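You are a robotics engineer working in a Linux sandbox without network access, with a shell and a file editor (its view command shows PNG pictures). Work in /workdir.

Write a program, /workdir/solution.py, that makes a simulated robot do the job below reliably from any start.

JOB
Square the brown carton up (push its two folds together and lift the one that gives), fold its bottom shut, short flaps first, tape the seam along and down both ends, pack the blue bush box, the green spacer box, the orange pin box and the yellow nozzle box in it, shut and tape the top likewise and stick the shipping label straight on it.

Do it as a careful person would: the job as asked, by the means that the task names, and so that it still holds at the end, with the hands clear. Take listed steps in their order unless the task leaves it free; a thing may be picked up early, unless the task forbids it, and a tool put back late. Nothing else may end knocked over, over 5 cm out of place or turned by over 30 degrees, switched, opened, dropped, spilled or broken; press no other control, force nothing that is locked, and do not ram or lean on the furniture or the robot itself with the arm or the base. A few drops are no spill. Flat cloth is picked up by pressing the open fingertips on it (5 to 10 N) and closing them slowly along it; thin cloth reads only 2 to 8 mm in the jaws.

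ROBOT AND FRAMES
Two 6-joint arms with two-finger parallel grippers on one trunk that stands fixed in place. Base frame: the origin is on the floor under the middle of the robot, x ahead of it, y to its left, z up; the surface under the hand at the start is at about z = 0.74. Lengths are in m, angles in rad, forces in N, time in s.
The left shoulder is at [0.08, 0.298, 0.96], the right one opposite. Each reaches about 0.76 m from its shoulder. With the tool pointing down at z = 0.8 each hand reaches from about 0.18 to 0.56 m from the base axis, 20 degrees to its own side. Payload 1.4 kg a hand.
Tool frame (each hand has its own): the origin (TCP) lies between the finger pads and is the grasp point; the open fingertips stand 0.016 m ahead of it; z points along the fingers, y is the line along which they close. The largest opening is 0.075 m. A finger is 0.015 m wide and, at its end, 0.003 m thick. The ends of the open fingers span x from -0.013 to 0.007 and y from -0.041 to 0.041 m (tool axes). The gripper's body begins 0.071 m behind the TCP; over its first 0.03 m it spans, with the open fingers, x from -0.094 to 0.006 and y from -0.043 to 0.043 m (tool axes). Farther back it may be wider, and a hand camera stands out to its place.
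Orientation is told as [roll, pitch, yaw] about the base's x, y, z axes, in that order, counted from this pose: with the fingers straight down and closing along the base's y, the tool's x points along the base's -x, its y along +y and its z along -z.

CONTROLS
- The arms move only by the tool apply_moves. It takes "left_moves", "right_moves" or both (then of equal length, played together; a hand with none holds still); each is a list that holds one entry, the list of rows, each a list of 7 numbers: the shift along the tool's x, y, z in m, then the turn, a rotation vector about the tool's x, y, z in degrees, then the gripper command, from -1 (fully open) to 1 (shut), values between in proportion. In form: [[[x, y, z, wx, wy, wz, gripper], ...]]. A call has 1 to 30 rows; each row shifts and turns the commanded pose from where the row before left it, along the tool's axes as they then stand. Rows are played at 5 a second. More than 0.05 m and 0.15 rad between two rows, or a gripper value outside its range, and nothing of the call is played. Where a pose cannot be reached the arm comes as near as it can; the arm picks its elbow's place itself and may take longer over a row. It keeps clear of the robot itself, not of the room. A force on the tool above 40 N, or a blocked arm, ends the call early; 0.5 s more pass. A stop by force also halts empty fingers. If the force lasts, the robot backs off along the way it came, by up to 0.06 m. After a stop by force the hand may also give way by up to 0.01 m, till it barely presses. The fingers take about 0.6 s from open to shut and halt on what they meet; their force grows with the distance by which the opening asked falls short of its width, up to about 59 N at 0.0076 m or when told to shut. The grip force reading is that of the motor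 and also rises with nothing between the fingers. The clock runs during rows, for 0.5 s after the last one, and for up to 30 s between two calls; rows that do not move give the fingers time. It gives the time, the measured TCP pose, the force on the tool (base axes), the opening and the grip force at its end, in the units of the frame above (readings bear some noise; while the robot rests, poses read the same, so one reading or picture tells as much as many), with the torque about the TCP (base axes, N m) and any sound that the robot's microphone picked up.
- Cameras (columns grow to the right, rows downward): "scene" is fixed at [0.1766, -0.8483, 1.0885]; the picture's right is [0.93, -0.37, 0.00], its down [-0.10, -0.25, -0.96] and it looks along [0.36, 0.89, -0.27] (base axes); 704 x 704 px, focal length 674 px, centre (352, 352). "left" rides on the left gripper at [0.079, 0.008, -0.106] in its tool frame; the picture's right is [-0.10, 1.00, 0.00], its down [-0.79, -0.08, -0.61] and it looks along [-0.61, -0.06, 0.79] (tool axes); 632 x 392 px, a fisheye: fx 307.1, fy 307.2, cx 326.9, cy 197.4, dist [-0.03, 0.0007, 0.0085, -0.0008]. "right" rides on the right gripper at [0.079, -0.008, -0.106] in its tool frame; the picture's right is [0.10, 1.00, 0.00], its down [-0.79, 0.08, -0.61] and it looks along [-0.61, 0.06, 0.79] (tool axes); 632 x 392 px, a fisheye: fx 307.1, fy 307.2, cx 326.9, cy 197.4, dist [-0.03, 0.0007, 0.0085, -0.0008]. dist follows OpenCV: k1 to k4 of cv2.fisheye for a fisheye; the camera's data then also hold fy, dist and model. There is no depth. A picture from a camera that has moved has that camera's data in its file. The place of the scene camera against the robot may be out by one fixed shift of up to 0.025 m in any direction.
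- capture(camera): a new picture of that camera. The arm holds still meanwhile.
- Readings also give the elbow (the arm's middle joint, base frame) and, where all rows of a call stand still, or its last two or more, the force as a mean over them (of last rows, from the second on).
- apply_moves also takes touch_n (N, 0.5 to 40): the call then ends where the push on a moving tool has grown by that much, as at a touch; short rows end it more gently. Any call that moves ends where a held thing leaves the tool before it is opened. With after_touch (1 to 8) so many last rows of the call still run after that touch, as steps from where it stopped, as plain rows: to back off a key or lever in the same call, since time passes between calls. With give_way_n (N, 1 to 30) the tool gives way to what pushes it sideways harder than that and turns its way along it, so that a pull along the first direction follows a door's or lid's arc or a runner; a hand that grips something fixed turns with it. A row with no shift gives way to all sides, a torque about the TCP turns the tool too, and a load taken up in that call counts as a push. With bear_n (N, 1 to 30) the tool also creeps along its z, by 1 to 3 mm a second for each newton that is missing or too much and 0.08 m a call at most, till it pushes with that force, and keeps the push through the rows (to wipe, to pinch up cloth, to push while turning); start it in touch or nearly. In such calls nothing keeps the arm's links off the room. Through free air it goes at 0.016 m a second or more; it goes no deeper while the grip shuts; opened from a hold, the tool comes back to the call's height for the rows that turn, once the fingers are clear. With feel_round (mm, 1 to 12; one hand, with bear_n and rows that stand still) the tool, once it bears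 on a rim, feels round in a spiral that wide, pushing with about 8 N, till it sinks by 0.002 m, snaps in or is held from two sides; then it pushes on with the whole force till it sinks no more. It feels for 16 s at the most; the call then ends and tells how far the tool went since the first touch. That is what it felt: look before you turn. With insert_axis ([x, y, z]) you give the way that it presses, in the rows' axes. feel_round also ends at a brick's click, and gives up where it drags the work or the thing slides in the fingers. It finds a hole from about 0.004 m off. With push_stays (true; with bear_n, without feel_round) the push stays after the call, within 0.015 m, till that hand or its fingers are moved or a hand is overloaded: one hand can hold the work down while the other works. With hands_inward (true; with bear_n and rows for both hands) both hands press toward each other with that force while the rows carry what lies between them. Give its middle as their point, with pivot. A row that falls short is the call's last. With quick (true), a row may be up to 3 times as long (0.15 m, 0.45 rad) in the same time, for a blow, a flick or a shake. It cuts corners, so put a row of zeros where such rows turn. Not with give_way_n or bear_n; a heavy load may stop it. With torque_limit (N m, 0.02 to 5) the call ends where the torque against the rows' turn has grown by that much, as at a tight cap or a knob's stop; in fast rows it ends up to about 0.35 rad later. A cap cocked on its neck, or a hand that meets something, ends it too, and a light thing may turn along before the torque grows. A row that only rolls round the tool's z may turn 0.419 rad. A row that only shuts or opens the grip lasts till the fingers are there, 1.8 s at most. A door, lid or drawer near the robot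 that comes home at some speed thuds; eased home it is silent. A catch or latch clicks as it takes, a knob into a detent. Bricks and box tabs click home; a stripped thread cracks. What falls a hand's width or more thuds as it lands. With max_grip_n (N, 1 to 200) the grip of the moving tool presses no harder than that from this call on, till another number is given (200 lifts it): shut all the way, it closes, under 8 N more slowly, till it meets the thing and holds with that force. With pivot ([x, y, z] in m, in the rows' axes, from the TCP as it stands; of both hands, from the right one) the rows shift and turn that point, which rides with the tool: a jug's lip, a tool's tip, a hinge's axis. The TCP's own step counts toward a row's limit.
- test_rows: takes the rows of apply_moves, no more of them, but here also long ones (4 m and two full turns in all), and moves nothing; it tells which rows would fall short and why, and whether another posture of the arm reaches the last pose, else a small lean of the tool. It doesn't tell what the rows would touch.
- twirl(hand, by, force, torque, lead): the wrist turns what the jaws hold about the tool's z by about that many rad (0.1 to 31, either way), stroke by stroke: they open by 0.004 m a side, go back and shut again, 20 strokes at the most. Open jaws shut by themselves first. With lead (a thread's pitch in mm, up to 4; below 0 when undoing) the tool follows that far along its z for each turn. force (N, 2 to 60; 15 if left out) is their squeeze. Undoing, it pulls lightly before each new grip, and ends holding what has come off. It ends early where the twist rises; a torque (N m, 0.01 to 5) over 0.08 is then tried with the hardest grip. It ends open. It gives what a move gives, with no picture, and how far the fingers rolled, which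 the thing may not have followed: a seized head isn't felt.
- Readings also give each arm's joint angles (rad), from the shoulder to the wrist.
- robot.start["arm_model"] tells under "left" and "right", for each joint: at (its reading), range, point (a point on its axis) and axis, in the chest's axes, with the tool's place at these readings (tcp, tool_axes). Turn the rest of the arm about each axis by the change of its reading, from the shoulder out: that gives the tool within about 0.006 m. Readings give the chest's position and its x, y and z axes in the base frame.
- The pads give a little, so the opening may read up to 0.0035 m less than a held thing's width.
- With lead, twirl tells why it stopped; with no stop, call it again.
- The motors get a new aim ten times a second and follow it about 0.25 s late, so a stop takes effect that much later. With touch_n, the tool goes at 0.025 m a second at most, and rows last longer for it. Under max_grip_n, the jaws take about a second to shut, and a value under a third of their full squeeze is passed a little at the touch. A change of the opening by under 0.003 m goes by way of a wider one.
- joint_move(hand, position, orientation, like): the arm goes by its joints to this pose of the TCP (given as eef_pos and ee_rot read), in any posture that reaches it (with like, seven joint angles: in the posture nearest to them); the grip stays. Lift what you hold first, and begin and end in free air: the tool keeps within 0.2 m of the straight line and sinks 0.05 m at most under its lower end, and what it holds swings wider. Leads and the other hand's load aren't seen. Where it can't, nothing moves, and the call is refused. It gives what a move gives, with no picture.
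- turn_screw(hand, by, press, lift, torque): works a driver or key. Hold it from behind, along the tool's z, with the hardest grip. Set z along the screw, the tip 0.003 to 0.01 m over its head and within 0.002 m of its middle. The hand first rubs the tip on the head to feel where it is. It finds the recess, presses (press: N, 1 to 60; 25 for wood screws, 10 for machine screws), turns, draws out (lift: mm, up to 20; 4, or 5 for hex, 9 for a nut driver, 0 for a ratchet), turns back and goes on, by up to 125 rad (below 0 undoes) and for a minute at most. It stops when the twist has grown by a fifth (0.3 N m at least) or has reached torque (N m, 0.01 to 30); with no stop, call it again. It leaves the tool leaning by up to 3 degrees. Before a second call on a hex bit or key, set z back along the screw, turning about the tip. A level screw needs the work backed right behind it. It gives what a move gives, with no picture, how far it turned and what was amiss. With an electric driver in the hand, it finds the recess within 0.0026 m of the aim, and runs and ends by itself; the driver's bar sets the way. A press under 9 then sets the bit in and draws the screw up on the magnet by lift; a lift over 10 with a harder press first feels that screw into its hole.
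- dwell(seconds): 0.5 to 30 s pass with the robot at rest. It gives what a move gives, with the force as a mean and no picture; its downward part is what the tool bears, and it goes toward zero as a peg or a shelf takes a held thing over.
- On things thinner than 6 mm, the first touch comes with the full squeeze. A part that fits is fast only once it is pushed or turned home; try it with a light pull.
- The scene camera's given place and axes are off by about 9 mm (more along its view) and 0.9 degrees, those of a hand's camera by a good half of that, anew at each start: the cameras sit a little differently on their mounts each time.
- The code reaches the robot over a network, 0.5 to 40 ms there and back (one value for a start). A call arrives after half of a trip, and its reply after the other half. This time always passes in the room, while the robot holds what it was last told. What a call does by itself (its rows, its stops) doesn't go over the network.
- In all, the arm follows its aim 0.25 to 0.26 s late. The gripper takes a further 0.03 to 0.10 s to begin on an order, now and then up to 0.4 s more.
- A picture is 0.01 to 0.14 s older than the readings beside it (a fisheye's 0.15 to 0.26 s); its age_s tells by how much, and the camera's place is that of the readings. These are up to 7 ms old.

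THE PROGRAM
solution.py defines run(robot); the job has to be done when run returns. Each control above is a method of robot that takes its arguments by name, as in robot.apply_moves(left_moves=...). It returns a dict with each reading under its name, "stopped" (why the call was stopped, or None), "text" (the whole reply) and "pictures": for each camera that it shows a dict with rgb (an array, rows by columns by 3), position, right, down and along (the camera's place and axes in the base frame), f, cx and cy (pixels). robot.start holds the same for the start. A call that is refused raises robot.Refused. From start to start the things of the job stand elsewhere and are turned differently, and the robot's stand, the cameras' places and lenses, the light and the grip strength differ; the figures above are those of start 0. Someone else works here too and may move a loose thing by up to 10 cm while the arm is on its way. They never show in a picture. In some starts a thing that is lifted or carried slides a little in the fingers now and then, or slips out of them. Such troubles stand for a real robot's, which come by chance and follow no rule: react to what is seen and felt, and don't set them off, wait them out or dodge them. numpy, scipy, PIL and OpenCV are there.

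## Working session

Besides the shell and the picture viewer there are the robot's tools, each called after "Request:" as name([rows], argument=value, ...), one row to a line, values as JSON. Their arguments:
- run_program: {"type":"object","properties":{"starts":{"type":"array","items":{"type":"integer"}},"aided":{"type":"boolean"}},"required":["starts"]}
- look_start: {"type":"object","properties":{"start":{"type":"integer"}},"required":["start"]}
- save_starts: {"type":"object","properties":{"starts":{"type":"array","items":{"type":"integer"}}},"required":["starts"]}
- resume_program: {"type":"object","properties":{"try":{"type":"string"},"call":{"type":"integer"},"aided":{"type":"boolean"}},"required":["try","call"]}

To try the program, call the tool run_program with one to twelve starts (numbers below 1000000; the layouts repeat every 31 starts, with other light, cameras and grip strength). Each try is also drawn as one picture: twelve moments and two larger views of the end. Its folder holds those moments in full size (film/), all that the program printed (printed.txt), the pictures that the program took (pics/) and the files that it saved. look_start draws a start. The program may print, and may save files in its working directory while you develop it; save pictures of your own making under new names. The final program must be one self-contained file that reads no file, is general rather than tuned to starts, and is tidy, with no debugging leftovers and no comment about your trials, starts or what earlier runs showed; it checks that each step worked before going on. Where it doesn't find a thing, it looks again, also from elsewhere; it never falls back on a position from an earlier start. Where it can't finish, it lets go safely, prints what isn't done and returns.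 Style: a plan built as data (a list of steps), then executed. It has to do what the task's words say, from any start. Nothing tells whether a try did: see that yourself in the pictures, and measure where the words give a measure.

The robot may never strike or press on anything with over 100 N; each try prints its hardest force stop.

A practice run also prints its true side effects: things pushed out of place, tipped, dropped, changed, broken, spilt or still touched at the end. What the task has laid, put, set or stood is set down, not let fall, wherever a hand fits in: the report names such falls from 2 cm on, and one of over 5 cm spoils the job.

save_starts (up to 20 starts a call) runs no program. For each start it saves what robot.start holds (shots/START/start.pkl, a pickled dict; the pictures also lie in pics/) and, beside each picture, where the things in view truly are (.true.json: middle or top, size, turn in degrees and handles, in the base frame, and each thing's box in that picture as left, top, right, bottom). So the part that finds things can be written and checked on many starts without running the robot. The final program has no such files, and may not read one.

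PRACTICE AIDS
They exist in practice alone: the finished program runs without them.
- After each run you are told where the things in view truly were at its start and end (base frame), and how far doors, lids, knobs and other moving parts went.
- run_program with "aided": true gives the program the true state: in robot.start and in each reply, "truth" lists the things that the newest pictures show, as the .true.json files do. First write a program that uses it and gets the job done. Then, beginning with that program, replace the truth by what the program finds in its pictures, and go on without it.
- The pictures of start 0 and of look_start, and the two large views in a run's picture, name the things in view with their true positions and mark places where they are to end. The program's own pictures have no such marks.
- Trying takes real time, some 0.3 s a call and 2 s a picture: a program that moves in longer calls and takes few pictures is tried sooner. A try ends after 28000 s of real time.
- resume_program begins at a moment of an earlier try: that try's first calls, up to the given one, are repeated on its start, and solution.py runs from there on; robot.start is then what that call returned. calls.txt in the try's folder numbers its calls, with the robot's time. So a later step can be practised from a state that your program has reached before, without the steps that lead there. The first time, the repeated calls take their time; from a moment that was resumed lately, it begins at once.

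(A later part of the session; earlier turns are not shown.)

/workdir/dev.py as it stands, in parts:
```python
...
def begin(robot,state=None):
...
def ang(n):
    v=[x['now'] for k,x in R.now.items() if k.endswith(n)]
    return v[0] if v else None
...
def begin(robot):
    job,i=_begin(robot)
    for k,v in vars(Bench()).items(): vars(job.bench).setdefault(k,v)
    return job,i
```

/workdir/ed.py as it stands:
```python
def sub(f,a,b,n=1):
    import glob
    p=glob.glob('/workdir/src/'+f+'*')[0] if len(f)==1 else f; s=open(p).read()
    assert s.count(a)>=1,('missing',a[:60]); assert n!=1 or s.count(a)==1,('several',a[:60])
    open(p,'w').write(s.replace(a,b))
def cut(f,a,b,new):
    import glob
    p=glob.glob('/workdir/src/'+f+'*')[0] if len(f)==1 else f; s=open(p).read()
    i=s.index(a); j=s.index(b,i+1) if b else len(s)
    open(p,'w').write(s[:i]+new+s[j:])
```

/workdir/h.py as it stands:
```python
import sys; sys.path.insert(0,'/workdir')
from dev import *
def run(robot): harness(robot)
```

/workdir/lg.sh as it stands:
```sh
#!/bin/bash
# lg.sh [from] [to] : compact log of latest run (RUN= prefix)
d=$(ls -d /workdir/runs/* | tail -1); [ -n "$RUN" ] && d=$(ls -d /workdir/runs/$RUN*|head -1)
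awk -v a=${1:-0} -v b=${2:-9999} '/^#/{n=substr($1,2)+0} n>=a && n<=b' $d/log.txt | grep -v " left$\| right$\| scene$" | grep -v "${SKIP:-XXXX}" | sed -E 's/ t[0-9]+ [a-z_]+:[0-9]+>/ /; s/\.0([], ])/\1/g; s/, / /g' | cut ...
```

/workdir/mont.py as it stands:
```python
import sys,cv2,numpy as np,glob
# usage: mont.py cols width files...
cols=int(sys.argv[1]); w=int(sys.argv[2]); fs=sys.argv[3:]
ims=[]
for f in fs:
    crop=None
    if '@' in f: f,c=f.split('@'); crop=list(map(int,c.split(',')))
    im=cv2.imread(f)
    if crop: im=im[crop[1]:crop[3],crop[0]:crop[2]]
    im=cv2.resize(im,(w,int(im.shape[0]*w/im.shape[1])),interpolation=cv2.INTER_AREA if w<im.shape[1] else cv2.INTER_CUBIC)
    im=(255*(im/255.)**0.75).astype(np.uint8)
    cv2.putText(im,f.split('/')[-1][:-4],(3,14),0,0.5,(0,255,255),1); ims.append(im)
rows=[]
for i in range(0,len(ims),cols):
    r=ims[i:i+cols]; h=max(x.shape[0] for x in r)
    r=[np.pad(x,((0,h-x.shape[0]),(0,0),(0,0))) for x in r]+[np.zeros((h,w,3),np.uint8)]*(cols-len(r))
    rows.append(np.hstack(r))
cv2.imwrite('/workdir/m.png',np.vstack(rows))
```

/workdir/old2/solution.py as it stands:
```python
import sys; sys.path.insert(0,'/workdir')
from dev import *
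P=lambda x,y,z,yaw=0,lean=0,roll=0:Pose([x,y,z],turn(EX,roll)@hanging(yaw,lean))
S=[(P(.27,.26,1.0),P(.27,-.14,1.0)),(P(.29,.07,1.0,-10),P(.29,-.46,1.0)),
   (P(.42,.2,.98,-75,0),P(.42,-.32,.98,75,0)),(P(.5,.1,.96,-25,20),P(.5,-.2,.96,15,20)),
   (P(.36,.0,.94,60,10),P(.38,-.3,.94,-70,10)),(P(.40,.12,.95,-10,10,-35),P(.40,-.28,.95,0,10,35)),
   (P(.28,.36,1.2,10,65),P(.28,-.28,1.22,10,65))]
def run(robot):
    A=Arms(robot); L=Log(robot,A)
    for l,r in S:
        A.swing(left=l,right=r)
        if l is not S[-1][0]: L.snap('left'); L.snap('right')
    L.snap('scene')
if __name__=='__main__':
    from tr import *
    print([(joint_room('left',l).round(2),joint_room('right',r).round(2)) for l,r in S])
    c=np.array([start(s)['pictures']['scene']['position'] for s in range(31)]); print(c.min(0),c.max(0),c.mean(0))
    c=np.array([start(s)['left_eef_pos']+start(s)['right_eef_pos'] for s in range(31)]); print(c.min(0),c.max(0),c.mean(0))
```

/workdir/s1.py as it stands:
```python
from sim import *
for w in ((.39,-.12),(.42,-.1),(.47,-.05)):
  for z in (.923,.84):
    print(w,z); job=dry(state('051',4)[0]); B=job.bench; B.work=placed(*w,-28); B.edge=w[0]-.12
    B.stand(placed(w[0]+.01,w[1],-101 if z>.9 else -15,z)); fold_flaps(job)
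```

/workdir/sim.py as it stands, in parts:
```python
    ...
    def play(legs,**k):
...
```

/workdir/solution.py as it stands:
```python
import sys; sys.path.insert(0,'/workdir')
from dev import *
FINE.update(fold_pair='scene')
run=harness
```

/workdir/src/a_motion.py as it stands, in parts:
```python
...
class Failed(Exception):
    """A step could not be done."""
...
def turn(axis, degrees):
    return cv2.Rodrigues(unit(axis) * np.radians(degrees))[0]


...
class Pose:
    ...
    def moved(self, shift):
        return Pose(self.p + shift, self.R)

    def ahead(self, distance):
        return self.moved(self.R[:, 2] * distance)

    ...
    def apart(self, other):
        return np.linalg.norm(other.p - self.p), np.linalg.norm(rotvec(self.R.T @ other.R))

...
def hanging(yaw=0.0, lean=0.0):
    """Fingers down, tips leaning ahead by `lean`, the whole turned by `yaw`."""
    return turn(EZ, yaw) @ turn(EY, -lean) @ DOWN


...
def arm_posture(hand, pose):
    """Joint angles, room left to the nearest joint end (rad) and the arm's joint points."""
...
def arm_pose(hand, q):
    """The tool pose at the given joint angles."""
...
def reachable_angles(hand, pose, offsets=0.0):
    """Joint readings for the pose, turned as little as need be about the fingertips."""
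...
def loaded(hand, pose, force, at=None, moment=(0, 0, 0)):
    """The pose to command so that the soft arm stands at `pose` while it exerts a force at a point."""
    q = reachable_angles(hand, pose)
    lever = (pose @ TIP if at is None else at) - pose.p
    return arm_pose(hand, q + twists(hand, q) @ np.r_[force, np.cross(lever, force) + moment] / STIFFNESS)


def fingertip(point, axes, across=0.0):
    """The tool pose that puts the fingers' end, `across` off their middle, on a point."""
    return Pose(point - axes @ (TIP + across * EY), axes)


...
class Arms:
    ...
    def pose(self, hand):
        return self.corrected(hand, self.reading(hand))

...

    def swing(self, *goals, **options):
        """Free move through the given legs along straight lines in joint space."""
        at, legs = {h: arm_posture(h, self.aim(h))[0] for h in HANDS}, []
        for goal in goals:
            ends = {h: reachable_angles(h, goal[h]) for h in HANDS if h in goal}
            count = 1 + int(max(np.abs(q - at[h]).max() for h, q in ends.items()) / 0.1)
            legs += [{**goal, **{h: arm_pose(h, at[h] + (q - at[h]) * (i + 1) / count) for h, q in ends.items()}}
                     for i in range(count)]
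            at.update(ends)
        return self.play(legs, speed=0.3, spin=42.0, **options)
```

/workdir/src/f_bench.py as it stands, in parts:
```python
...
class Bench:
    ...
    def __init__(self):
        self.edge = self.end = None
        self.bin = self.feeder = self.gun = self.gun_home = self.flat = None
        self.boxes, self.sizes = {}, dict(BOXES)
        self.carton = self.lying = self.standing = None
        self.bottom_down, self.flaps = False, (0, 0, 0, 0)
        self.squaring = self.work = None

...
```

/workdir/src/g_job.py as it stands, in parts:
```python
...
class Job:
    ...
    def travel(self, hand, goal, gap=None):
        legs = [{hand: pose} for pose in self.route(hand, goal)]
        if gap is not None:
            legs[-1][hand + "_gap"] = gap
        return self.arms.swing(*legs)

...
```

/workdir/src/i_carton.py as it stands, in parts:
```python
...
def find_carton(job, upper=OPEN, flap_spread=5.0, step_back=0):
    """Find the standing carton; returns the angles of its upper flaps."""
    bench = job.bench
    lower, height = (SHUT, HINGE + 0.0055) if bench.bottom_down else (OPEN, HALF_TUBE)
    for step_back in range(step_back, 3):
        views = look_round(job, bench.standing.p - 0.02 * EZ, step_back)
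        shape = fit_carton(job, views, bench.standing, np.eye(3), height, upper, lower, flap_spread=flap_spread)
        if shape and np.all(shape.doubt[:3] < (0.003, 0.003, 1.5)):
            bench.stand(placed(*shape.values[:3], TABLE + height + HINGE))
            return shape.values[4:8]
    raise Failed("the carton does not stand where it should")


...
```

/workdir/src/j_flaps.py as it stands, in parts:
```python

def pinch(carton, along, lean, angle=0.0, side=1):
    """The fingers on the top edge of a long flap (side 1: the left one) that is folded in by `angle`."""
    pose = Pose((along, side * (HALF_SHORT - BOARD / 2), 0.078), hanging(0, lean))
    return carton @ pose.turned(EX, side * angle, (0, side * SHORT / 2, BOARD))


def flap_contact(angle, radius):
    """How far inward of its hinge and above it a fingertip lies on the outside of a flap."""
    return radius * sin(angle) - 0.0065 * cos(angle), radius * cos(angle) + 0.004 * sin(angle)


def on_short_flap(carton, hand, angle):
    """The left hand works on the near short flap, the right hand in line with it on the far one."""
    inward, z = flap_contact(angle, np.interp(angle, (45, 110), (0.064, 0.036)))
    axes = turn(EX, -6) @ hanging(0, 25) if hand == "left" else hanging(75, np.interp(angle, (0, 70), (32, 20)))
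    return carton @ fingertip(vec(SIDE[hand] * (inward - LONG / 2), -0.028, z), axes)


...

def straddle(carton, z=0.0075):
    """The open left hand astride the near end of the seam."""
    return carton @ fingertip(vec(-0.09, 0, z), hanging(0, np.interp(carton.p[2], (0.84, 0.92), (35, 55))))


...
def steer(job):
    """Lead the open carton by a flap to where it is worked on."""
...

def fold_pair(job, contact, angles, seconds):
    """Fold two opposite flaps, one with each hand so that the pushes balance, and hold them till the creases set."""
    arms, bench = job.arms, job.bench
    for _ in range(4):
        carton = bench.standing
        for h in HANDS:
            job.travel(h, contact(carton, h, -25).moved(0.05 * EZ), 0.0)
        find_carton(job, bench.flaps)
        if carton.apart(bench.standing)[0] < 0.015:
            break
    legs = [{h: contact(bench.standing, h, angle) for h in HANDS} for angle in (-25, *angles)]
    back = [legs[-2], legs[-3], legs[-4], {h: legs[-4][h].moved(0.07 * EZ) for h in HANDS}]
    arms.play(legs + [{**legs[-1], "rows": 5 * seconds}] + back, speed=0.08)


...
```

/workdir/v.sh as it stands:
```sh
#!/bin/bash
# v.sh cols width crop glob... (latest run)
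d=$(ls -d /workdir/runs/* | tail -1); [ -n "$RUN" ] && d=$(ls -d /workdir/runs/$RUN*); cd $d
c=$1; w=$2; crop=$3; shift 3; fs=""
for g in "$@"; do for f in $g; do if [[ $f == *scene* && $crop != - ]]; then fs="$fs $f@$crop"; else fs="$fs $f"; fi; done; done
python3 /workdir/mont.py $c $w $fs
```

```bash
cd /workdir && W=200 ./lg.sh 129 250 | sed -E 's/ c\[[-0-9 ]*\]//; s/w0 //g'
```

```text
#129 travel:75 |l [235 -61 1040] F[1 -4 3] t90 rw=86
#130 travel:75 |r [503 -216 1041] F[4 1 2] t90 rw=86
   fit card [392 -117] [-29 3 0 -0 -0 -0 -0 -1 -0 -1] a0.89 n526
#134 fold_pair:84 |l [238 -66 992] F[1 -1 1] |r [505 -219 991] F[3 -1 1] t90 in[388 -113 921] y-29 rw=86
#136 fold_pair:84 |l [258 -76 998] F[-4 5 -2] |r [485 -208 1001] F[5 -1 3] t90 in[389 -113 921] y-29 lbf=5 rbf=4 rw=86
#138 fold_pair:84 |l [273 -84 996] F[-6 5 -1] |r [474 -199 1001] F[5 -2 4] t90 in[390 -112 921] y-29 lbf=15 rbf=13 rw=85
#140 fold_pair:84 |l [288 -93 984] F[-6 6 1] |r [462 -189 993] F[7 -3 6] t90 in[391 -115 921] y-27 lbf=32 rbf=30 rw=83
#142 fold_pair:84 |l [301 -102 964] F[-3 3 13] |r [461 -183 970] F[5 -3 9] t90 in[391 -115 921] y-27 bbf=-4 fbf=-8 lbf=61 rbf=46 rw=84
#144 fold_pair:84 |l [302 -104 957] F[-6 5 24] |r [473 -183 956] F[5 -4 12] t90 bbf=-4 fbf=-10 ftf=2 lbf=68 rbf=49 rw=84
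#146 fold_pair:84 |l [299 -103 935] F[0 0 5] |r [484 -187 943] F[4 -2 9] t90 ftf=2 lbf=109 rbf=32 rw=88
#148 fold_pair:84 |l [304 -106 925] F[1 -2 4] |r [483 -187 939] F[-1 -1 22] t90 lbf=118 rbf=33 rw=88
#150 fold_pair:84 |l [304 -106 925] F[2 -1 3] |r [483 -187 939] F[-1 -1 23] t90 lbf=118 rbf=33 rw=88
#152 fold_pair:84 |l [305 -104 932] F[-2 3 2] |r [483 -186 943] F[5 -2 10] t90 lbf=111 rbf=32 rw=88
#154 fold_pair:84 |l [305 -103 941] F[-1 0 0] |r [457 -183 945] F[4 -2 3] t90 lbf=97 rbf=26 rw=88
#156 fold_pair:84 |l [310 -105 960] F[-1 3 -1] |r [440 -180 959] F[-1 0 -1] t90 lbf=78 rbf=23 rw=88
#158 fold_pair:84 |l [310 -107 1030] F[-3 4 -3] |r [438 -178 1032] F[-3 -1 -3] t90 lbf=70 rbf=23 rw=88
#160 travel:75 |l [442 0 1042] F[-6 2 -2] t90 lbf=70 rbf=23 rw=88
#161 travel:75 |r [319 -219 1043] F[2 -1 1] t90 lbf=70 rbf=23 rw=88
   fit card [351 -102] [-34 1 90 -0 90 2 1 0 -1 -0] a0.78 n442
#165 travel:75 |l [411 11 1040] F[7 -1 1] t90 lbf=70 rbf=23 rw=88
#166 travel:75 |r [270 -199 1046] F[1 0 0] t90 lbf=70 rbf=23 rw=88
   fit card [350 -103] [-34 1 90 -0 90 4 1 0 -1 -0] a0.81 n440
#170 fold_pair:84 |l [409 9 990] F[4 0 2] |r [269 -200 994] F[0 0 1] t90 lbf=70 rbf=23 rw=88
#172 fold_pair:84 |l [394 -11 998] F[3 0 1] |r [282 -179 1000] F[0 -1 -2] t90 lbf=70 rbf=23 rw=88
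#174 fold_pair:84 |l [397 -18 988] F[7 8 1] |r [287 -172 985] F[-4 -8 0] t90 fbf=3 lbf=70 rbf=23 rw=89
#176 fold_pair:84 |l [399 -24 976] F[10 15 6] |r [287 -170 962] F[-8 -14 7] t90 fbf=3 lbf=70 rbf=23 rw=89
#178 fold_pair:84 |l [406 -30 958] F[15 19 8] |r [287 -167 940] F[-12 -20 14] t90 bbf=2 btf=3 ftf=-2 lbf=70 rbf=23 rw=89
#180 fold_pair:84 |l [421 -21 946] F[-1 4 -1] |r [292 -162 939] F[-5 -5 7] t90 ftf=-4 lbf=70 rbf=23 rw=87stopped in row 2 (right hand): the force on the tool passed its limit at 
#182 t243  t90 btf=2 ftf=-5 lbf=70 rbf=23 rw=87
```

```bash
cd /workdir && ./v.sh 3 420 0,0,480,420 'o13[468]*scene.png' 'o14[0246]*scene.png' o150*scene.png o158*scene.png
```

```text
[ WARN:0@0.008] global loadsave.cpp:275 findDecoder imread_('o13[468]*scene.png'): can't open/read file: check file path/integrity
Traceback (most recent call last):
  File "/workdir/mont.py", line 9, in <module>
    if crop: im=im[crop[1]:crop[3],crop[0]:crop[2]]
                ~~^^^^^^^^^^^^^^^^^^^^^^^^^^^^^^^^^
TypeError: 'NoneType' object is not subscriptable
```

View /workdir/m.png

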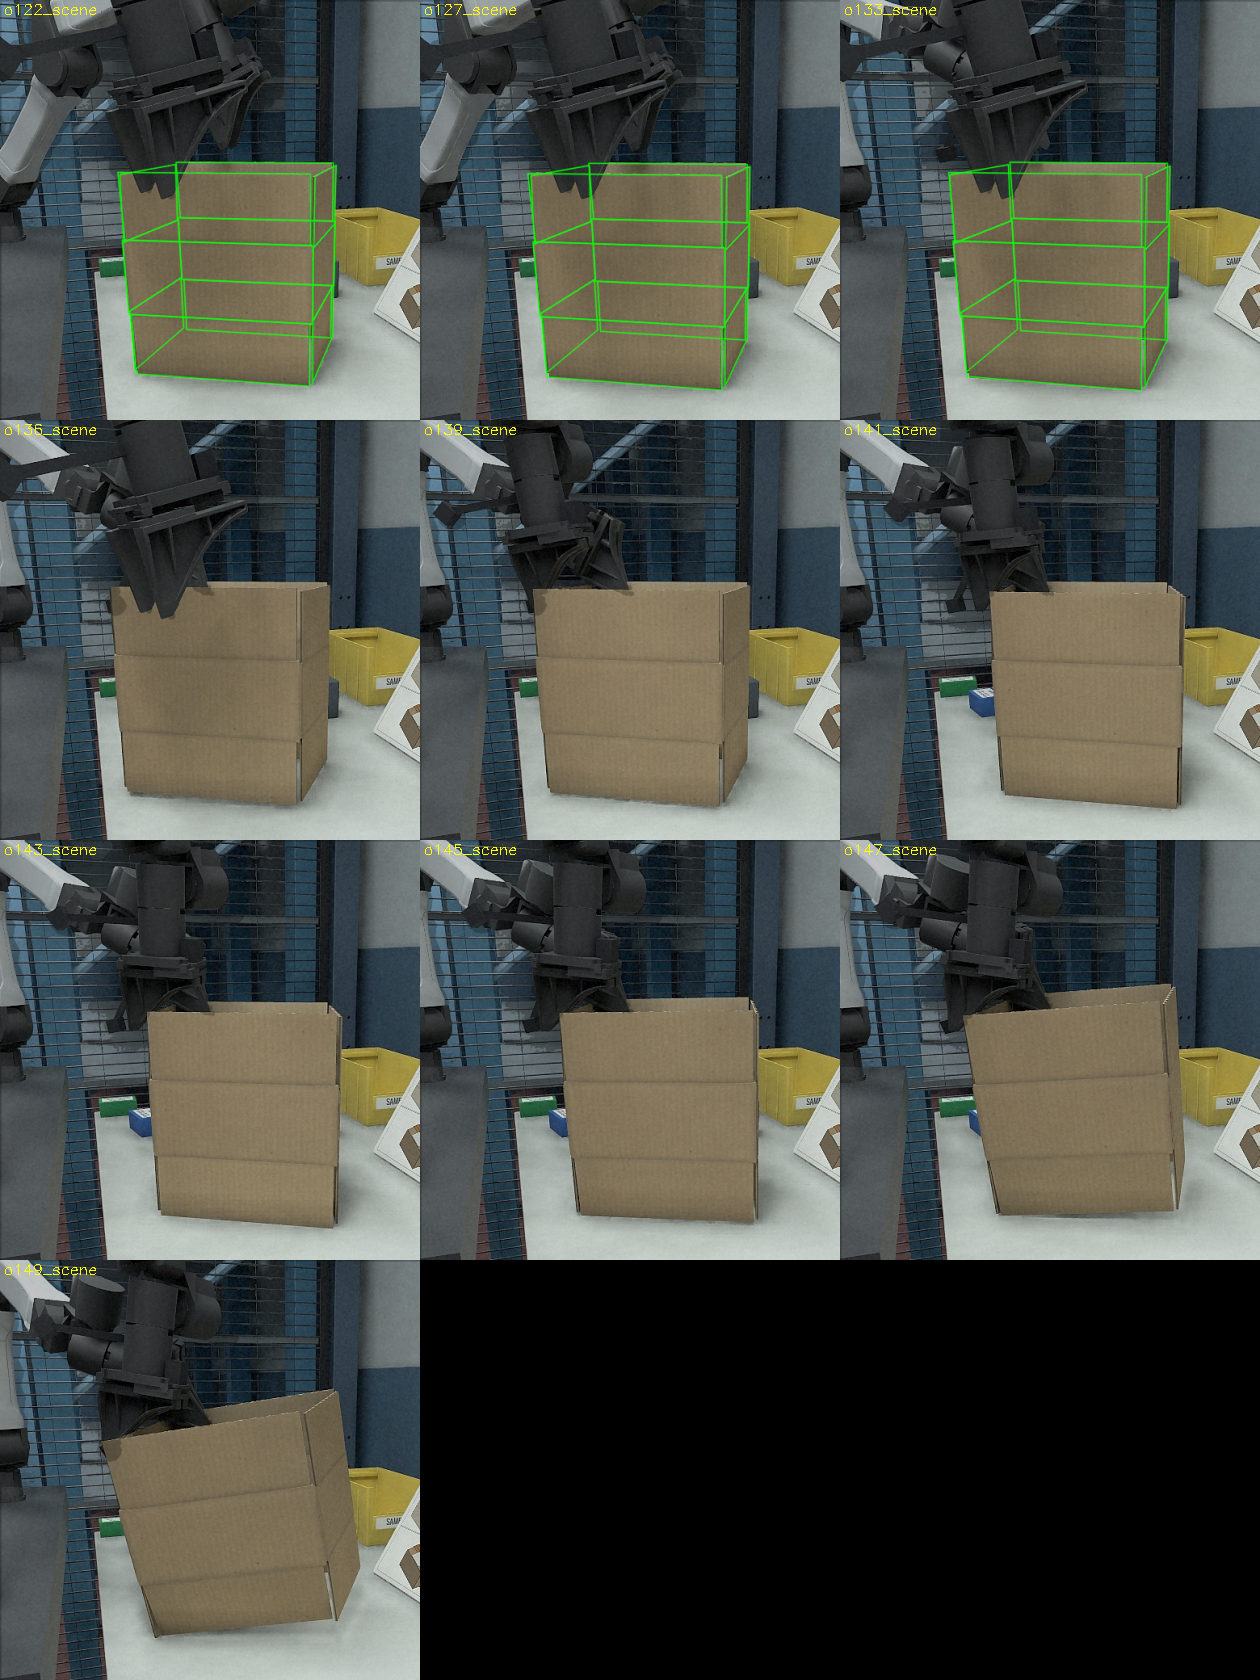

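```bash
cd /workdir && sed -i 's#^c=\$1#rm -f /workdir/m.png; c=$1#' v.sh && ./v.sh 3 380 0,0,480,480 'o13[79]*scene.png' 'o14[1357]*scene.png'
```

```text
(no output)
```

View /workdir/m.png

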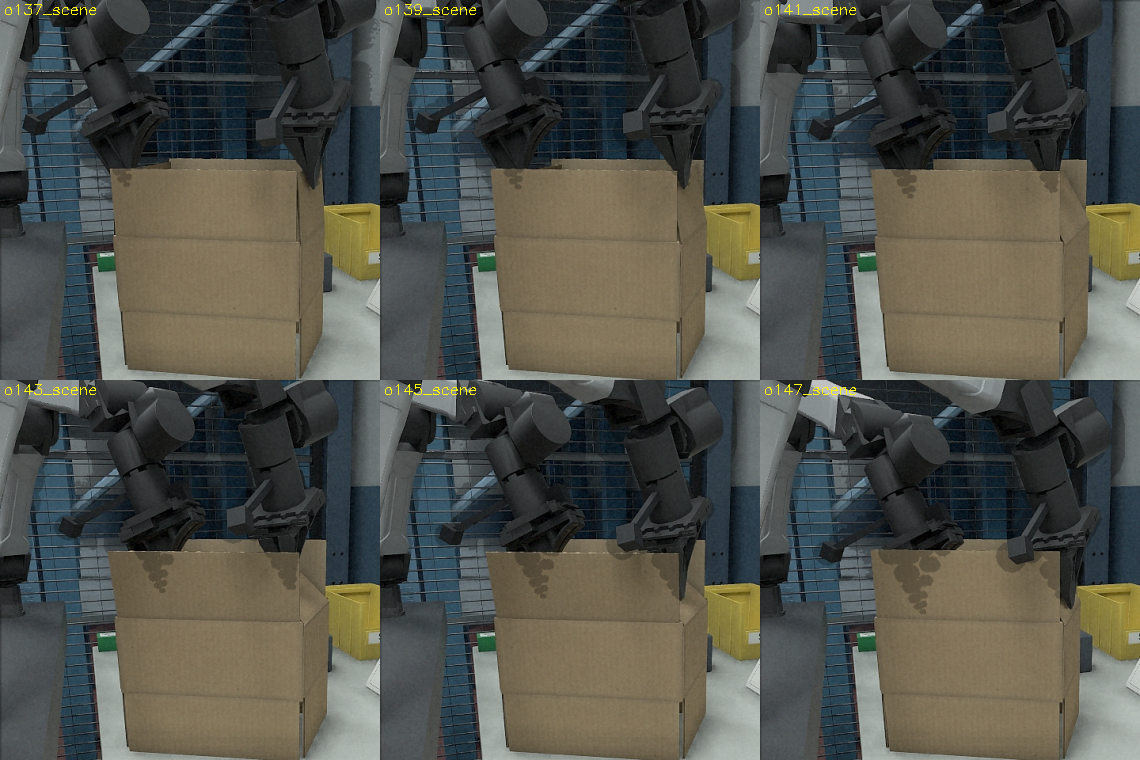

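```bash
cd /workdir && python3 - <<'E'
from ed import *
sub('a','    def swing(self','''    def lag(self, hand, pose):
        return np.linalg.norm(self.pose(hand) @ TIP - pose @ TIP)

    def follow(self, legs, force=9.0, **options):
        """Play the legs one by one, each time aiming further by what the arms gave way, up to about `force`."""
        most = force * vec(0.5, 0.6, 0.4, 0.24, 0.18, 0.1) / STIFFNESS
        for leg in legs:
            further = {}
            for h in set(HANDS) & set(leg):
                give = arm_posture(h, self.aim(h))[0] - arm_posture(h, self.pose(h))[0]
                further[h] = arm_pose(h, reachable_angles(h, leg[h]) + np.clip(0.9 * give, -most, most))
            trouble = self.play([{**leg, **further}], **options)
            if trouble or any(self.lag(h, leg[h]) > 0.025 for h in further):
                return trouble or "held up"
        return None

    def swing(self''')
sub('i','''TABLE + height + HINGE))
            return''','''TABLE + height + HINGE))
            bench.shear = shape.values[3]
            return''')
sub('f','self.bottom_down, self.flaps = False, (0, 0, 0, 0)','self.bottom_down, self.shear = False, 0.0')
cut('j','def on_short_flap','def straddle','''def on_short_flap(carton, hand, angle, shear=0.0):
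    """The left hand on the near short flap or the right on the far one, so that their pushes lessen the shear."""
    inward, z = flap_contact(angle, 0.062)
    axes = hanging(0, 25) if hand == "left" else hanging(75, np.interp(angle, (0, 70), (32, 26)))
    return carton @ fingertip(vec(SIDE[hand] * (inward - LONG / 2), -0.012 - SIDE[hand] * 0.002 * shear, z), axes)


def on_right_flap(carton, angle):
    inward, z = flap_contact(angle, np.interp(angle, (45, 90), (0.064, 0.055)))
    return carton @ fingertip(vec(-0.01, inward - SHORT / 2, BOARD + z), turn(EX, 45) @ hanging(0, 10))


''')
cut('j','def fold_pair',None,'''def fold_short_flaps(job):
    """Fold both at once, so that the pushes balance; crease the near one so that it stays, and hold the far one."""
    arms, bench = job.arms, job.bench
    for _ in range(4):
        carton = bench.standing
        for h in HANDS:
            job.travel(h, on_short_flap(carton, h, -25).moved(0.05 * EZ), 0.0)
        find_carton(job)
        if carton.apart(bench.standing)[0] < 0.015:
            break
    carton = bench.standing
    legs = [{h: on_short_flap(carton, h, angle, bench.shear) for h in HANDS} for angle in (-25, *range(0, 100, 12))]
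    if arms.follow(legs, speed=0.08):
        raise Failed("the short flaps do not fold")
    down = [{"left": carton @ fingertip(vec(along, -0.012, z), hanging(0, lean))} for along, z, lean in CREASING]
    arms.follow(down + [{**down[-1], "rows": 30}], 5.0, speed=0.08)
    arms.play(down[::-1] + [{"left": legs[-1]["left"].moved(0.11 * EZ)}], speed=0.1)


def fold_long_flaps(job):
    """Trap the short flaps under the left one and fold the right one, then the left; the left hand stays on both."""
    arms, bench = job.arms, job.bench
    arms.go("left", pinch(bench.standing, *HOLD).moved(0.045 * EZ), gap=0.045)
    find_carton(job, (90, 0, 90, 0))
    carton = bench.standing
    hold, push = partial(pinch, carton, *HOLD), partial(on_right_flap, carton)
    arms.play([{"left": hold().moved(0.04 * EZ)}, {"left": hold()}, {"left_gap": 0.0, "rows": 4}], speed=0.1)
    arms.follow([{"left": hold(angle)} for angle in (10, 20, 28, 28)], speed=0.1)
    out = arms.pose("right").moved(0.115 * EZ)
    arms.go("right", out, push(-30).moved(0.06 * EZ), push(-25), speed=0.12)
    arms.follow([{"left": hold(np.interp(angle, (0, 60), (28, 62))), "right": push(angle)} for angle in range(0, 91, 15)], 12, speed=0.08)
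    arms.go("right", loaded("right", push(92), -10 * EZ))
    arms.play([{"left": hold(30)}, {"left_gap": 0.03, "rows": 2}, {"left": hold(30).ahead(-0.04).moved(0.01 * EZ)},
               {"left": straddle(carton, 0.125, 0.03)}, {"left_gap": OPENING, "rows": 2}], speed=0.1)
    contacts = [flap_contact(angle, 0.05) for angle in (10, 30, 45, 60, 75, 88)]
    arms.follow([{"left": straddle(carton, BOARD + z, 0.049 - inward)} for inward, z in contacts], speed=0.1)
    arms.go("left", loaded("left", straddle(carton), -12 * EZ))
    arms.go("right", push(90), push(90).moved(carton.R @ vec(0, -0.04, 0.06)))


def fold_flaps(job):
    steer(job)
    fold_short_flaps(job)
    fold_long_flaps(job)
''')
sub('j','def straddle(carton, z=0.0075)','def straddle(carton, z=0.0075, y=0.0)')
sub('j','vec(-0.09, 0, z)','vec(-0.09, y, z)')
sub('j','def pinch(','''HOLD = (-0.06, 62)
CREASING = ((-0.063, -0.018, 22), (-0.073, -0.035, 18), (-0.085, -0.048, 13), (-0.096, -0.053, 8))


def pinch(''')
E
python3 s1.py;  cp h.py solution.py
```

```text
(0.39, -0.12) 0.923
   fold_short_flaps 87 arms[8, 0]
   fold_short_flaps 90 arms[6, 0]
   fold_short_flaps 90 arms[7, 0]
   fold_short_flaps 90 arms[6, 0]
   fold_short_flaps 90 arms[3, 0]
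   fold_short_flaps 90 arms[3, 0]
   fold_short_flaps 91 arms[-4, 4]
   fold_long_flaps 105 arms[0, 0]
   fold_long_flaps 105 arms[3, 0]
   fold_long_flaps 105 arms[5, 0]
   fold_long_flaps 106 arms[7, 0]
(0.39, -0.12) 0.84
   fold_short_flaps 87 l.body[6, 0]
   fold_short_flaps 87 arms[8, 0]
   fold_short_flaps 90 arms[6, 0]
   fold_short_flaps 90 arms[7, 0]
   fold_short_flaps 90 arms[6, 0]
   fold_short_flaps 90 arms[3, 0]
   fold_short_flaps 90 arms[3, 0]
   fold_short_flaps 91 arms[-3, 4]
   fold_long_flaps 105 arms[0, 0]
   fold_long_flaps 105 arms[3, 0]
   fold_long_flaps 105 arms[5, 0]
   fold_long_flaps 106 arms[7, 0]
   fold_long_flaps 111 l.stand[7, 0]
(0.42, -0.1) 0.923
   fold_short_flaps 87 arms[7, 0]
   fold_short_flaps 90 arms[5, 0]
   fold_short_flaps 90 arms[5, 0]
   fold_short_flaps 90 arms[4, 0]
   fold_short_flaps 90 arms[1, 0]
   fold_short_flaps 90 arms[1, 0]
   fold_short_flaps 91 arms[0, 4]
   fold_long_flaps 105 arms[4, 0]
   fold_long_flaps 105 arms[6, 0]
   fold_long_flaps 105 arms[5, 0]
   fold_long_flaps 106 arms[7, 0]
(0.42, -0.1) 0.84
   fold_short_flaps 87 arms[7, 0]
   fold_short_flaps 90 arms[5, 0]
   fold_short_flaps 90 arms[5, 0]
   fold_short_flaps 90 arms[4, 0]
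   fold_short_flaps 90 arms[1, 0]
   fold_short_flaps 90 arms[1, 0]
   fold_short_flaps 91 arms[0, 4]
   fold_long_flaps 105 arms[4, 0]
   fold_long_flaps 105 arms[6, 0]
   fold_long_flaps 105 arms[5, 0]
   fold_long_flaps 106 arms[7, 0]
(0.47, -0.05) 0.923
   fold_short_flaps 90 arms[6, 0]
   fold_short_flaps 90 arms[4, 0]
   fold_short_flaps 90 arms[2, 0]
   fold_short_flaps 90 arms[-2, 0]
   fold_short_flaps 90 arms[-2, 0]
   fold_short_flaps 91 arms[-2, 0]
   fold_long_flaps 104 r.reach[-3, 0, 0]
   fold_long_flaps 105 arms[5, 0]
(0.47, -0.05) 0.84
   fold_short_flaps 90 arms[6, 0]
   fold_short_flaps 90 arms[4, 0]
   fold_short_flaps 90 arms[2, 0]
   fold_short_flaps 90 arms[-2, 0]
   fold_short_flaps 90 arms[-2, 0]
   fold_short_flaps 91 arms[-2, 0]
   fold_long_flaps 105 arms[5, 0]
```

```bash
cd /workdir && python3 - <<'E'
from ed import *
sub('j','''hanging(0, 25) if hand == "left" else hanging(75, np.interp(angle, (0, 70), (32, 26)))''','''hanging(0, 30) if hand == "left" else turn(EY, np.interp(angle, (20, 70), (0, 6))) @ hanging(85, 31)''')
sub('j','vec(along, -0.012, z)','vec(along, 0.005, z)')
sub('j','legs[-1]["left"].moved(0.11 * EZ)','legs[-1]["left"].moved(carton.R @ vec(-0.015, 0.02, 0.11))')
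E
python3 s1.py
```

```text
(0.39, -0.12) 0.923
   fold_long_flaps 105 arms[0, 0]
   fold_long_flaps 105 arms[3, 0]
   fold_long_flaps 105 arms[5, 0]
   fold_long_flaps 106 arms[7, 0]
(0.39, -0.12) 0.84
   fold_short_flaps 87 l.body[-2, 0]
   fold_long_flaps 105 arms[0, 0]
   fold_long_flaps 105 arms[3, 0]
   fold_long_flaps 105 arms[5, 0]
   fold_long_flaps 106 arms[7, 0]
   fold_long_flaps 111 l.stand[7, 0]
(0.42, -0.1) 0.923
   fold_long_flaps 105 arms[4, 0]
   fold_long_flaps 105 arms[6, 0]
   fold_long_flaps 105 arms[5, 0]
   fold_long_flaps 106 arms[7, 0]
(0.42, -0.1) 0.84
   fold_long_flaps 105 arms[4, 0]
   fold_long_flaps 105 arms[6, 0]
   fold_long_flaps 105 arms[5, 0]
   fold_long_flaps 106 arms[7, 0]
(0.47, -0.05) 0.923
   fold_long_flaps 104 r.reach[-4, 0, 0]
   fold_long_flaps 105 arms[5, 0]
(0.47, -0.05) 0.84
   fold_long_flaps 105 arms[5, 0]
```

Request:
resume_program(try="052_start1", call=128, aided=true)

```text
start 1: the program ran to its end; ended at 256 s after 46 calls; force stops 0; side effects: pk carton left bottom is still touched; pk carton front bottom is still touched; picture: runs/054_start1/film.png
truly, at the start (base frame, m): brown carton middle [0.4, -0.095, 0.742], turned -90.0 degrees; blue bush box middle [0.31, 0.274, 0.759], turned 6.0 degrees; brown carton inside top [0.355, -0.095, 0.828], turned -90.0 degrees; green spacer box middle [0.295, 0.195, 0.757], turned -87.0 degrees; orange pin box middle [0.35, 0.132, 0.755], turned 84.0 degrees; yellow nozzle box middle [0.468, 0.174, 0.758], turned -122.0 degrees; shipping label middle [0.57, 0.155, 0.815], turned -90.0 degrees; brown carton left bottom flap middle [0.31, -0.06, 0.749], turned to 0.0 degrees (shut 90.0, open 0.0); brown carton front bottom flap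 middle [0.306, -0.095, 0.742], turned to 0.0 degrees (shut 90.0, open 0.0); brown carton left wall middle [0.4, -0.06, 0.749], turned to 2.0 degrees (shut 90.0, open 0.0); brown carton back bottom flap middle [0.306, -0.265, 0.752], turned to 0.0 degrees (shut 90.0, open 0.0); brown carton back wall middle [0.4, -0.265, 0.752], turned to 178.0 degrees (shut 90.0, open 0.0); brown carton left top flap middle [0.49, -0.06, 0.749], turned to 0.0 degrees (shut 90.0, open 0.0); brown carton front top flap middle [0.494, -0.095, 0.742], turned to 0.0 degrees (shut 90.0, open 0.0); brown carton right bottom flap middle [0.31, -0.3, 0.745], turned to -0.0 degrees (shut 90.0, open 0.0); notes bin middle [0.47, 0.365, 0.802], turned -90.0 degrees
truly, at the end (base frame, m): brown carton middle [0.393, -0.108, 0.874], turned 7.0 degrees; brown carton inside top [0.382, -0.023, 0.92], turned 7.0 degrees; green spacer box middle [0.263, 0.431, 0.757], turned -90.0 degrees; shipping label middle [0.57, 0.155, 0.815], turned -90.0 degrees; brown carton left bottom flap middle [0.29, -0.033, 0.895], turned to 128.8 degrees (shut 90.0, open 0.0); brown carton left wall middle [0.257, -0.038, 0.875], turned to 92.6 degrees (shut 90.0, open 0.0); brown carton front bottom flap middle [0.393, -0.111, 0.968], turned to -2.3 degrees (shut 90.0, open 0.0); brown carton back bottom flap middle [0.365, 0.046, 0.967], turned to 20.8 degrees (shut 90.0, open 0.0); brown carton left top flap middle [0.256, -0.037, 0.785], turned to -0.6 degrees (shut 90.0, open 0.0); brown carton back wall middle [0.363, 0.063, 0.877], turned to 87.4 degrees (shut 90.0, open 0.0); brown carton right bottom flap middle [0.457, -0.015, 0.932], turned to 76.3 degrees (shut 90.0, open 0.0); brown carton front top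 flap middle [0.394, -0.118, 0.782], turned to -15.1 degrees (shut 90.0, open 0.0); brown carton back top flap middle [0.363, 0.063, 0.783], turned to 1.1 degrees (shut 90.0, open 0.0); brown carton right wall middle [0.499, -0.007, 0.875], turned to 92.6 degrees (shut 90.0, open 0.0); brown carton right top flap middle [0.498, -0.006, 0.785], turned to 0.7 degrees (shut 90.0, open 0.0); label feeder middle [0.596, 0.155, 0.777], turned -90.0 degrees
truly, parts that move: brown carton left bottom flap turns from 90 (shut) to 0 (open) degrees: 0 at the start, 0 to 166 on the way, 128.8 at the end; brown carton front bottom flap turns from 90 (shut) to 0 (open) degrees: 0 at the start, -2.4 to 0.5 on the way, -2.3 at the end; brown carton left wall turns from 90 (shut) to 0 (open) degrees: 2 at the start, 2 to 92.6 on the way, 92.6 at the end; brown carton back bottom flap turns from 90 (shut) to 0 (open) degrees: 0 at the start, -1.1 to 52.3 on the way, 20.8 at the end; brown carton back wall turns from 90 (shut) to 0 (open) degrees: 178 at the start, 87.4 to 178 on the way, 87.4 at the end; brown carton left top flap turns from 90 (shut) to 0 (open) degrees: 0 at the start, -0.6 to 0.2 on the way, -0.6 at the end; brown carton front top flap turns from 90 (shut) to 0 (open) degrees: 0 at the start, -34.5 to 1.1 on the way, -15.1 at the end; brown carton right bottom flap turns from 90 (shut) to 0 (open) degrees: -0 at the start, -0 to 96.5 on the way, 76.3 at the end
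from 052_start1/state_05_128_199.1.pk 0.0006
ok 5 fold_flaps #174 t256 c[393 -108 874] t89 in[382 -23 920] y7.0 bbf=21 fbf=-2 ftf=-15 lbf=129 rbf=76 rw=93
```

```bash
cd /workdir && sed -i 's#s/, / /g#s/, / /g; s/ c\\[[-0-9 ]*\\] t90//; s/w0 //g; s/ [a-z_]*:([0-9]+) / :\\1 /#' lg.sh; W=200 ./lg.sh 129 250
```

```text
#129 :75 |l [243 -48 1037] F[1 -2 2] in[388 -113 921] y-29 rw=86
#130 :75 |r [510 -202 1040] F[-5 0 -3] in[388 -113 921] y-29 rw=86
   fit card [391 -116] [-29 3 1 0 -0 -0 0 -2 -0 0] a0.92 n479
#134 :87 |l [241 -56 992] F[0 0 1] |r [517 -199 987] F[4 -1 1] in[388 -113 921] y-29 rw=86
#135 :87 |l [262 -66 997] F[-3 4 -2] |r [497 -188 996] F[-2 0 -1] in[388 -112 921] y-29 lbf=4 rbf=3 rw=86
#136 :87 |l [272 -73 996] F[-5 4 -2] |r [489 -181 998] F[6 -1 3] in[389 -113 921] y-28 lbf=10 rbf=10 rw=86
#137 :87 |l [279 -74 992] F[-6 6 0] |r [482 -177 996] F[2 -3 -1] in[389 -113 921] y-28 lbf=15 rbf=16 rw=85
#138 :87 |l [291 -82 987] F[-7 8 -1] |r [470 -169 990] F[7 -3 3] in[389 -115 921] y-28 lbf=30 rbf=32 rw=85
#139 :87 |l [309 -96 983] F[-2 -2 3] |r [450 -161 982] F[-1 -3 1] in[406 -127 921] y-27 lbf=39 rbf=59 rw=88
#140 :87 |l [317 -99 974] F[-6 5 1] |r [444 -159 970] F[5 0 2] in[406 -127 921] y-27 lbf=51 rbf=70 rw=88
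#141 :87 |l [322 -103 963] F[-5 3 4] |r [440 -156 958] F[4 0 3] in[406 -127 921] y-27 lbf=67 rbf=78 rw=88
#142 :87 |l [326 -104 950] F[-2 0 6] |r [437 -154 946] F[4 0 3] in[407 -126 921] y-27 lbf=86 rbf=86 rw=88
#143 :87 |l [330 -106 937] F[1 -2 4] |r [436 -153 935] F[1 -1 2] in[407 -126 921] y-27 lbf=104 rbf=94 rw=88
#144 :90 |l [340 -83 921] F[3 -5 4] in[406 -126 921] y-27 lbf=123 rbf=94 rw=88
#145 :90 |l [328 -76 905] F[3 -1 2] in[403 -123 921] y-26 lbf=140 rbf=95 rw=91
#146 :90 |l [316 -70 890] F[1 -1 1] in[399 -120 921] y-24 lbf=154 rbf=95 rw=92
#147 :90 |l [308 -66 886] F[1 -1 0] in[399 -120 921] y-24 lbf=163 rbf=95 rw=92
#148 :90 |l [306 -64 884] F[2 -4 1] in[399 -120 921] y-24 lbf=166 rbf=96 rw=92
#149 :91 |l [321 -79 1043] F[1 1 -1] in[399 -120 921] y-24 lbf=99 rbf=96 rw=92
#150 :97 |l [380 -11 1045] F[1 -2 -2] w45 in[399 -120 921] y-24 lbf=99 rbf=96 rw=92
   fit card [395 -119] [-24 -2 90 -1 90 -1 -1 -2 -0 0] a0.89 n353
#154 :101 |l [374 -16 1000] F[1 -2 0] w2.7 in[399 -119 921] y-25 lbf=99 rbf=96 rw=92
#155 :102 |l [370 -28 1000] F[0 2 0] w2.7 in[399 -120 922] y-25 bbf=9 lbf=99 rbf=96 rw=91
#156 :102 |l [366 -40 996] F[1 2 2] w2.7 in[398 -121 922] y-25 bbf=20 lbf=99 rbf=96 rw=91
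#157 :102 |l [362 -48 993] F[0 2 0] w2.7 in[398 -121 922] y-25 bbf=28 lbf=99 rbf=96 rw=91
#158 :102 |l [362 -49 992] F[0 3 -2] w2.7 in[399 -122 922] y-25 bbf=28 lbf=99 rbf=96 rw=91
#159 :104 |r [333 -232 996] F[0 -1 1] c[362 -201 876] t89 in[399 -122 922] y-25 bbf=28 lbf=99 rbf=82 rw=91
#160 :105 |l [362 -48 992] F[-1 3 0] w2.7 |r [344 -207 1002] F[-1 0 -2] in[399 -122 922] y-25 bbf=29 lbf=99 rbf=82 rw=92
#161 :105 |l [362 -48 990] F[1 7 5] w3 |r [350 -197 994] F[-5 -5 0] c[374 -191 876] t88 in[407 -113 924] y-23 bbf=34 ftf=-3 lbf=99 rbf=82 rw=92
#162 :105 |l [361 -46 990] F[1 13 9] w5.8 |r [356 -188 986] F[-4 -14 4] c[383 -180 876] t86 in[412 -102 926] y-21 bbf=38 ftf=-12 lbf=99 rbf=83 rw=92
#163 :105 |l [357 -45 990] F[1 18 16] w6.2 |r [362 -175 974] F[-3 -22 2] c[393 -158 870] t80 in[415 -84 929] y-17 bbf=44 ftf=-33 lbf=99 rbf=84 rw=92
#164 :106 |r [359 -168 924] F[-8 -19 23] c[393 -158 869] t79 in[415 -84 929] y-17 bbf=52 ftf=-34 lbf=99 rbf=86 rw=92
#165 :107 |l [311 -52 1055] F[0 1 -1] w74.9 c[394 -106 875] t89 in[390 -19 920] y3 bbf=22 ftf=-13 lbf=99 rbf=78 rw=92
#166 :110 |l [321 -39 990] F[1 -3 4] w74.9 c[393 -101 875] t89 in[390 -14 920] y2 bbf=22 ftf=-13 lbf=99 rbf=78 rw=92
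#167 :110 |l [312 -47 977] F[0 1 0] w74.9 c[393 -100 875] t89 in[390 -14 920] y2 bbf=22 ftf=-13 lbf=99 rbf=78 rw=92
#168 :110 |l [307 -59 972] F[-1 3 0] w74.9 c[393 -100 875] t89 in[390 -14 920] y2 bbf=21 ftf=-13 lbf=99 rbf=78 rw=92
#169 :110 |l [304 -68 963] F[0 4 -1] w74.9 c[393 -105 875] t89 in[387 -19 920] y4 bbf=21 ftf=-13 lbf=99 rbf=78 rw=92
#170 :110 |l [301 -75 954] F[0 -1 1] w74.9 c[393 -110 875] t89 in[384 -24 920] y6 bbf=21 ftf=-13 lbf=99 rbf=78 rw=92
#171 :110 |l [301 -78 942] F[0 1 1] w74.9 c[393 -112 875] t89 in[383 -26 920] y7 bbf=21 ftf=-13 lbf=99 rbf=78 rw=92
#172 :111 |l [293 -71 927] F[0 1 10] w74.6 c[393 -108 874] t89 in[382 -23 920] y7 bbf=21 fbf=-2 ftf=-15 lbf=129 rbf=76 rw=93
#173 :112 |r [350 -186 1001] F[-1 0 -1] c[393 -108 874] t89 in[382 -23 920] y7 bbf=21 fbf=-2 ftf=-15 lbf=129 rbf=76 rw=93
#174 t256 :3 c[393 -108 874] t89 in[382 -23 920] y7 bbf=21 fbf=-2 ftf=-15 lbf=129 rbf=76 rw=93
```

```bash
cd /workdir && cat > solution.py <<'E'
import sys; sys.path.insert(0,'/workdir')
from dev import *
import dev
def wf(A,h):
    g=(arm_posture(h,A.aim(h))[0]-arm_posture(h,A.pose(h))[0])*STIFFNESS
    return '%.1f %.1f'%(g[3]/.256,g[4]/.182)
def run(robot):
    job,i=begin(robot); A=job.arms; B=job.bench; C=B.standing
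    def out(h,a):
        i,z=.066*sin(a)+.004*cos(a),.066*cos(a)
        return C@fingertip(vec(0,SIDE[h]*(.085-i),BOARD+z),turn(EX,-SIDE[h]*8)@hanging(0,20))
    for h in HANDS: job.travel(h,out(h,12).moved(.05*EZ),0.)
    for a in (12,0,-5,-10,-15,-20,-25,-30,-36,-42,-50,-60,-70,-70,-50,-30,-10):
        A.follow([{h:out(h,a) for h in HANDS}],12,speed=.08); print(a,ang('back bottom flap'),ang('front bottom flap'),'|',wf(A,'left'),'|',wf(A,'right'),ang('right wall'))
    A.play([{h:out(h,0).moved(.06*EZ) for h in HANDS}])
    for h in HANDS: job.travel(h,on_short_flap(C,h,-25).moved(.05*EZ),0.)
    print(find_carton(job,(0,-30,0,-30),10)); C=B.standing
    for a in (-25,0,5,10,15,20,25,30,36,42,50,60,75,90):
        A.follow([{h:on_short_flap(C,h,a,B.shear) for h in HANDS}],12,speed=.08); print(a,ang('left bottom flap'),ang('right bottom flap'),'|',wf(A,'left'),'|',wf(A,'right'),ang('right wall'))
E
```

```text
(no output)
```

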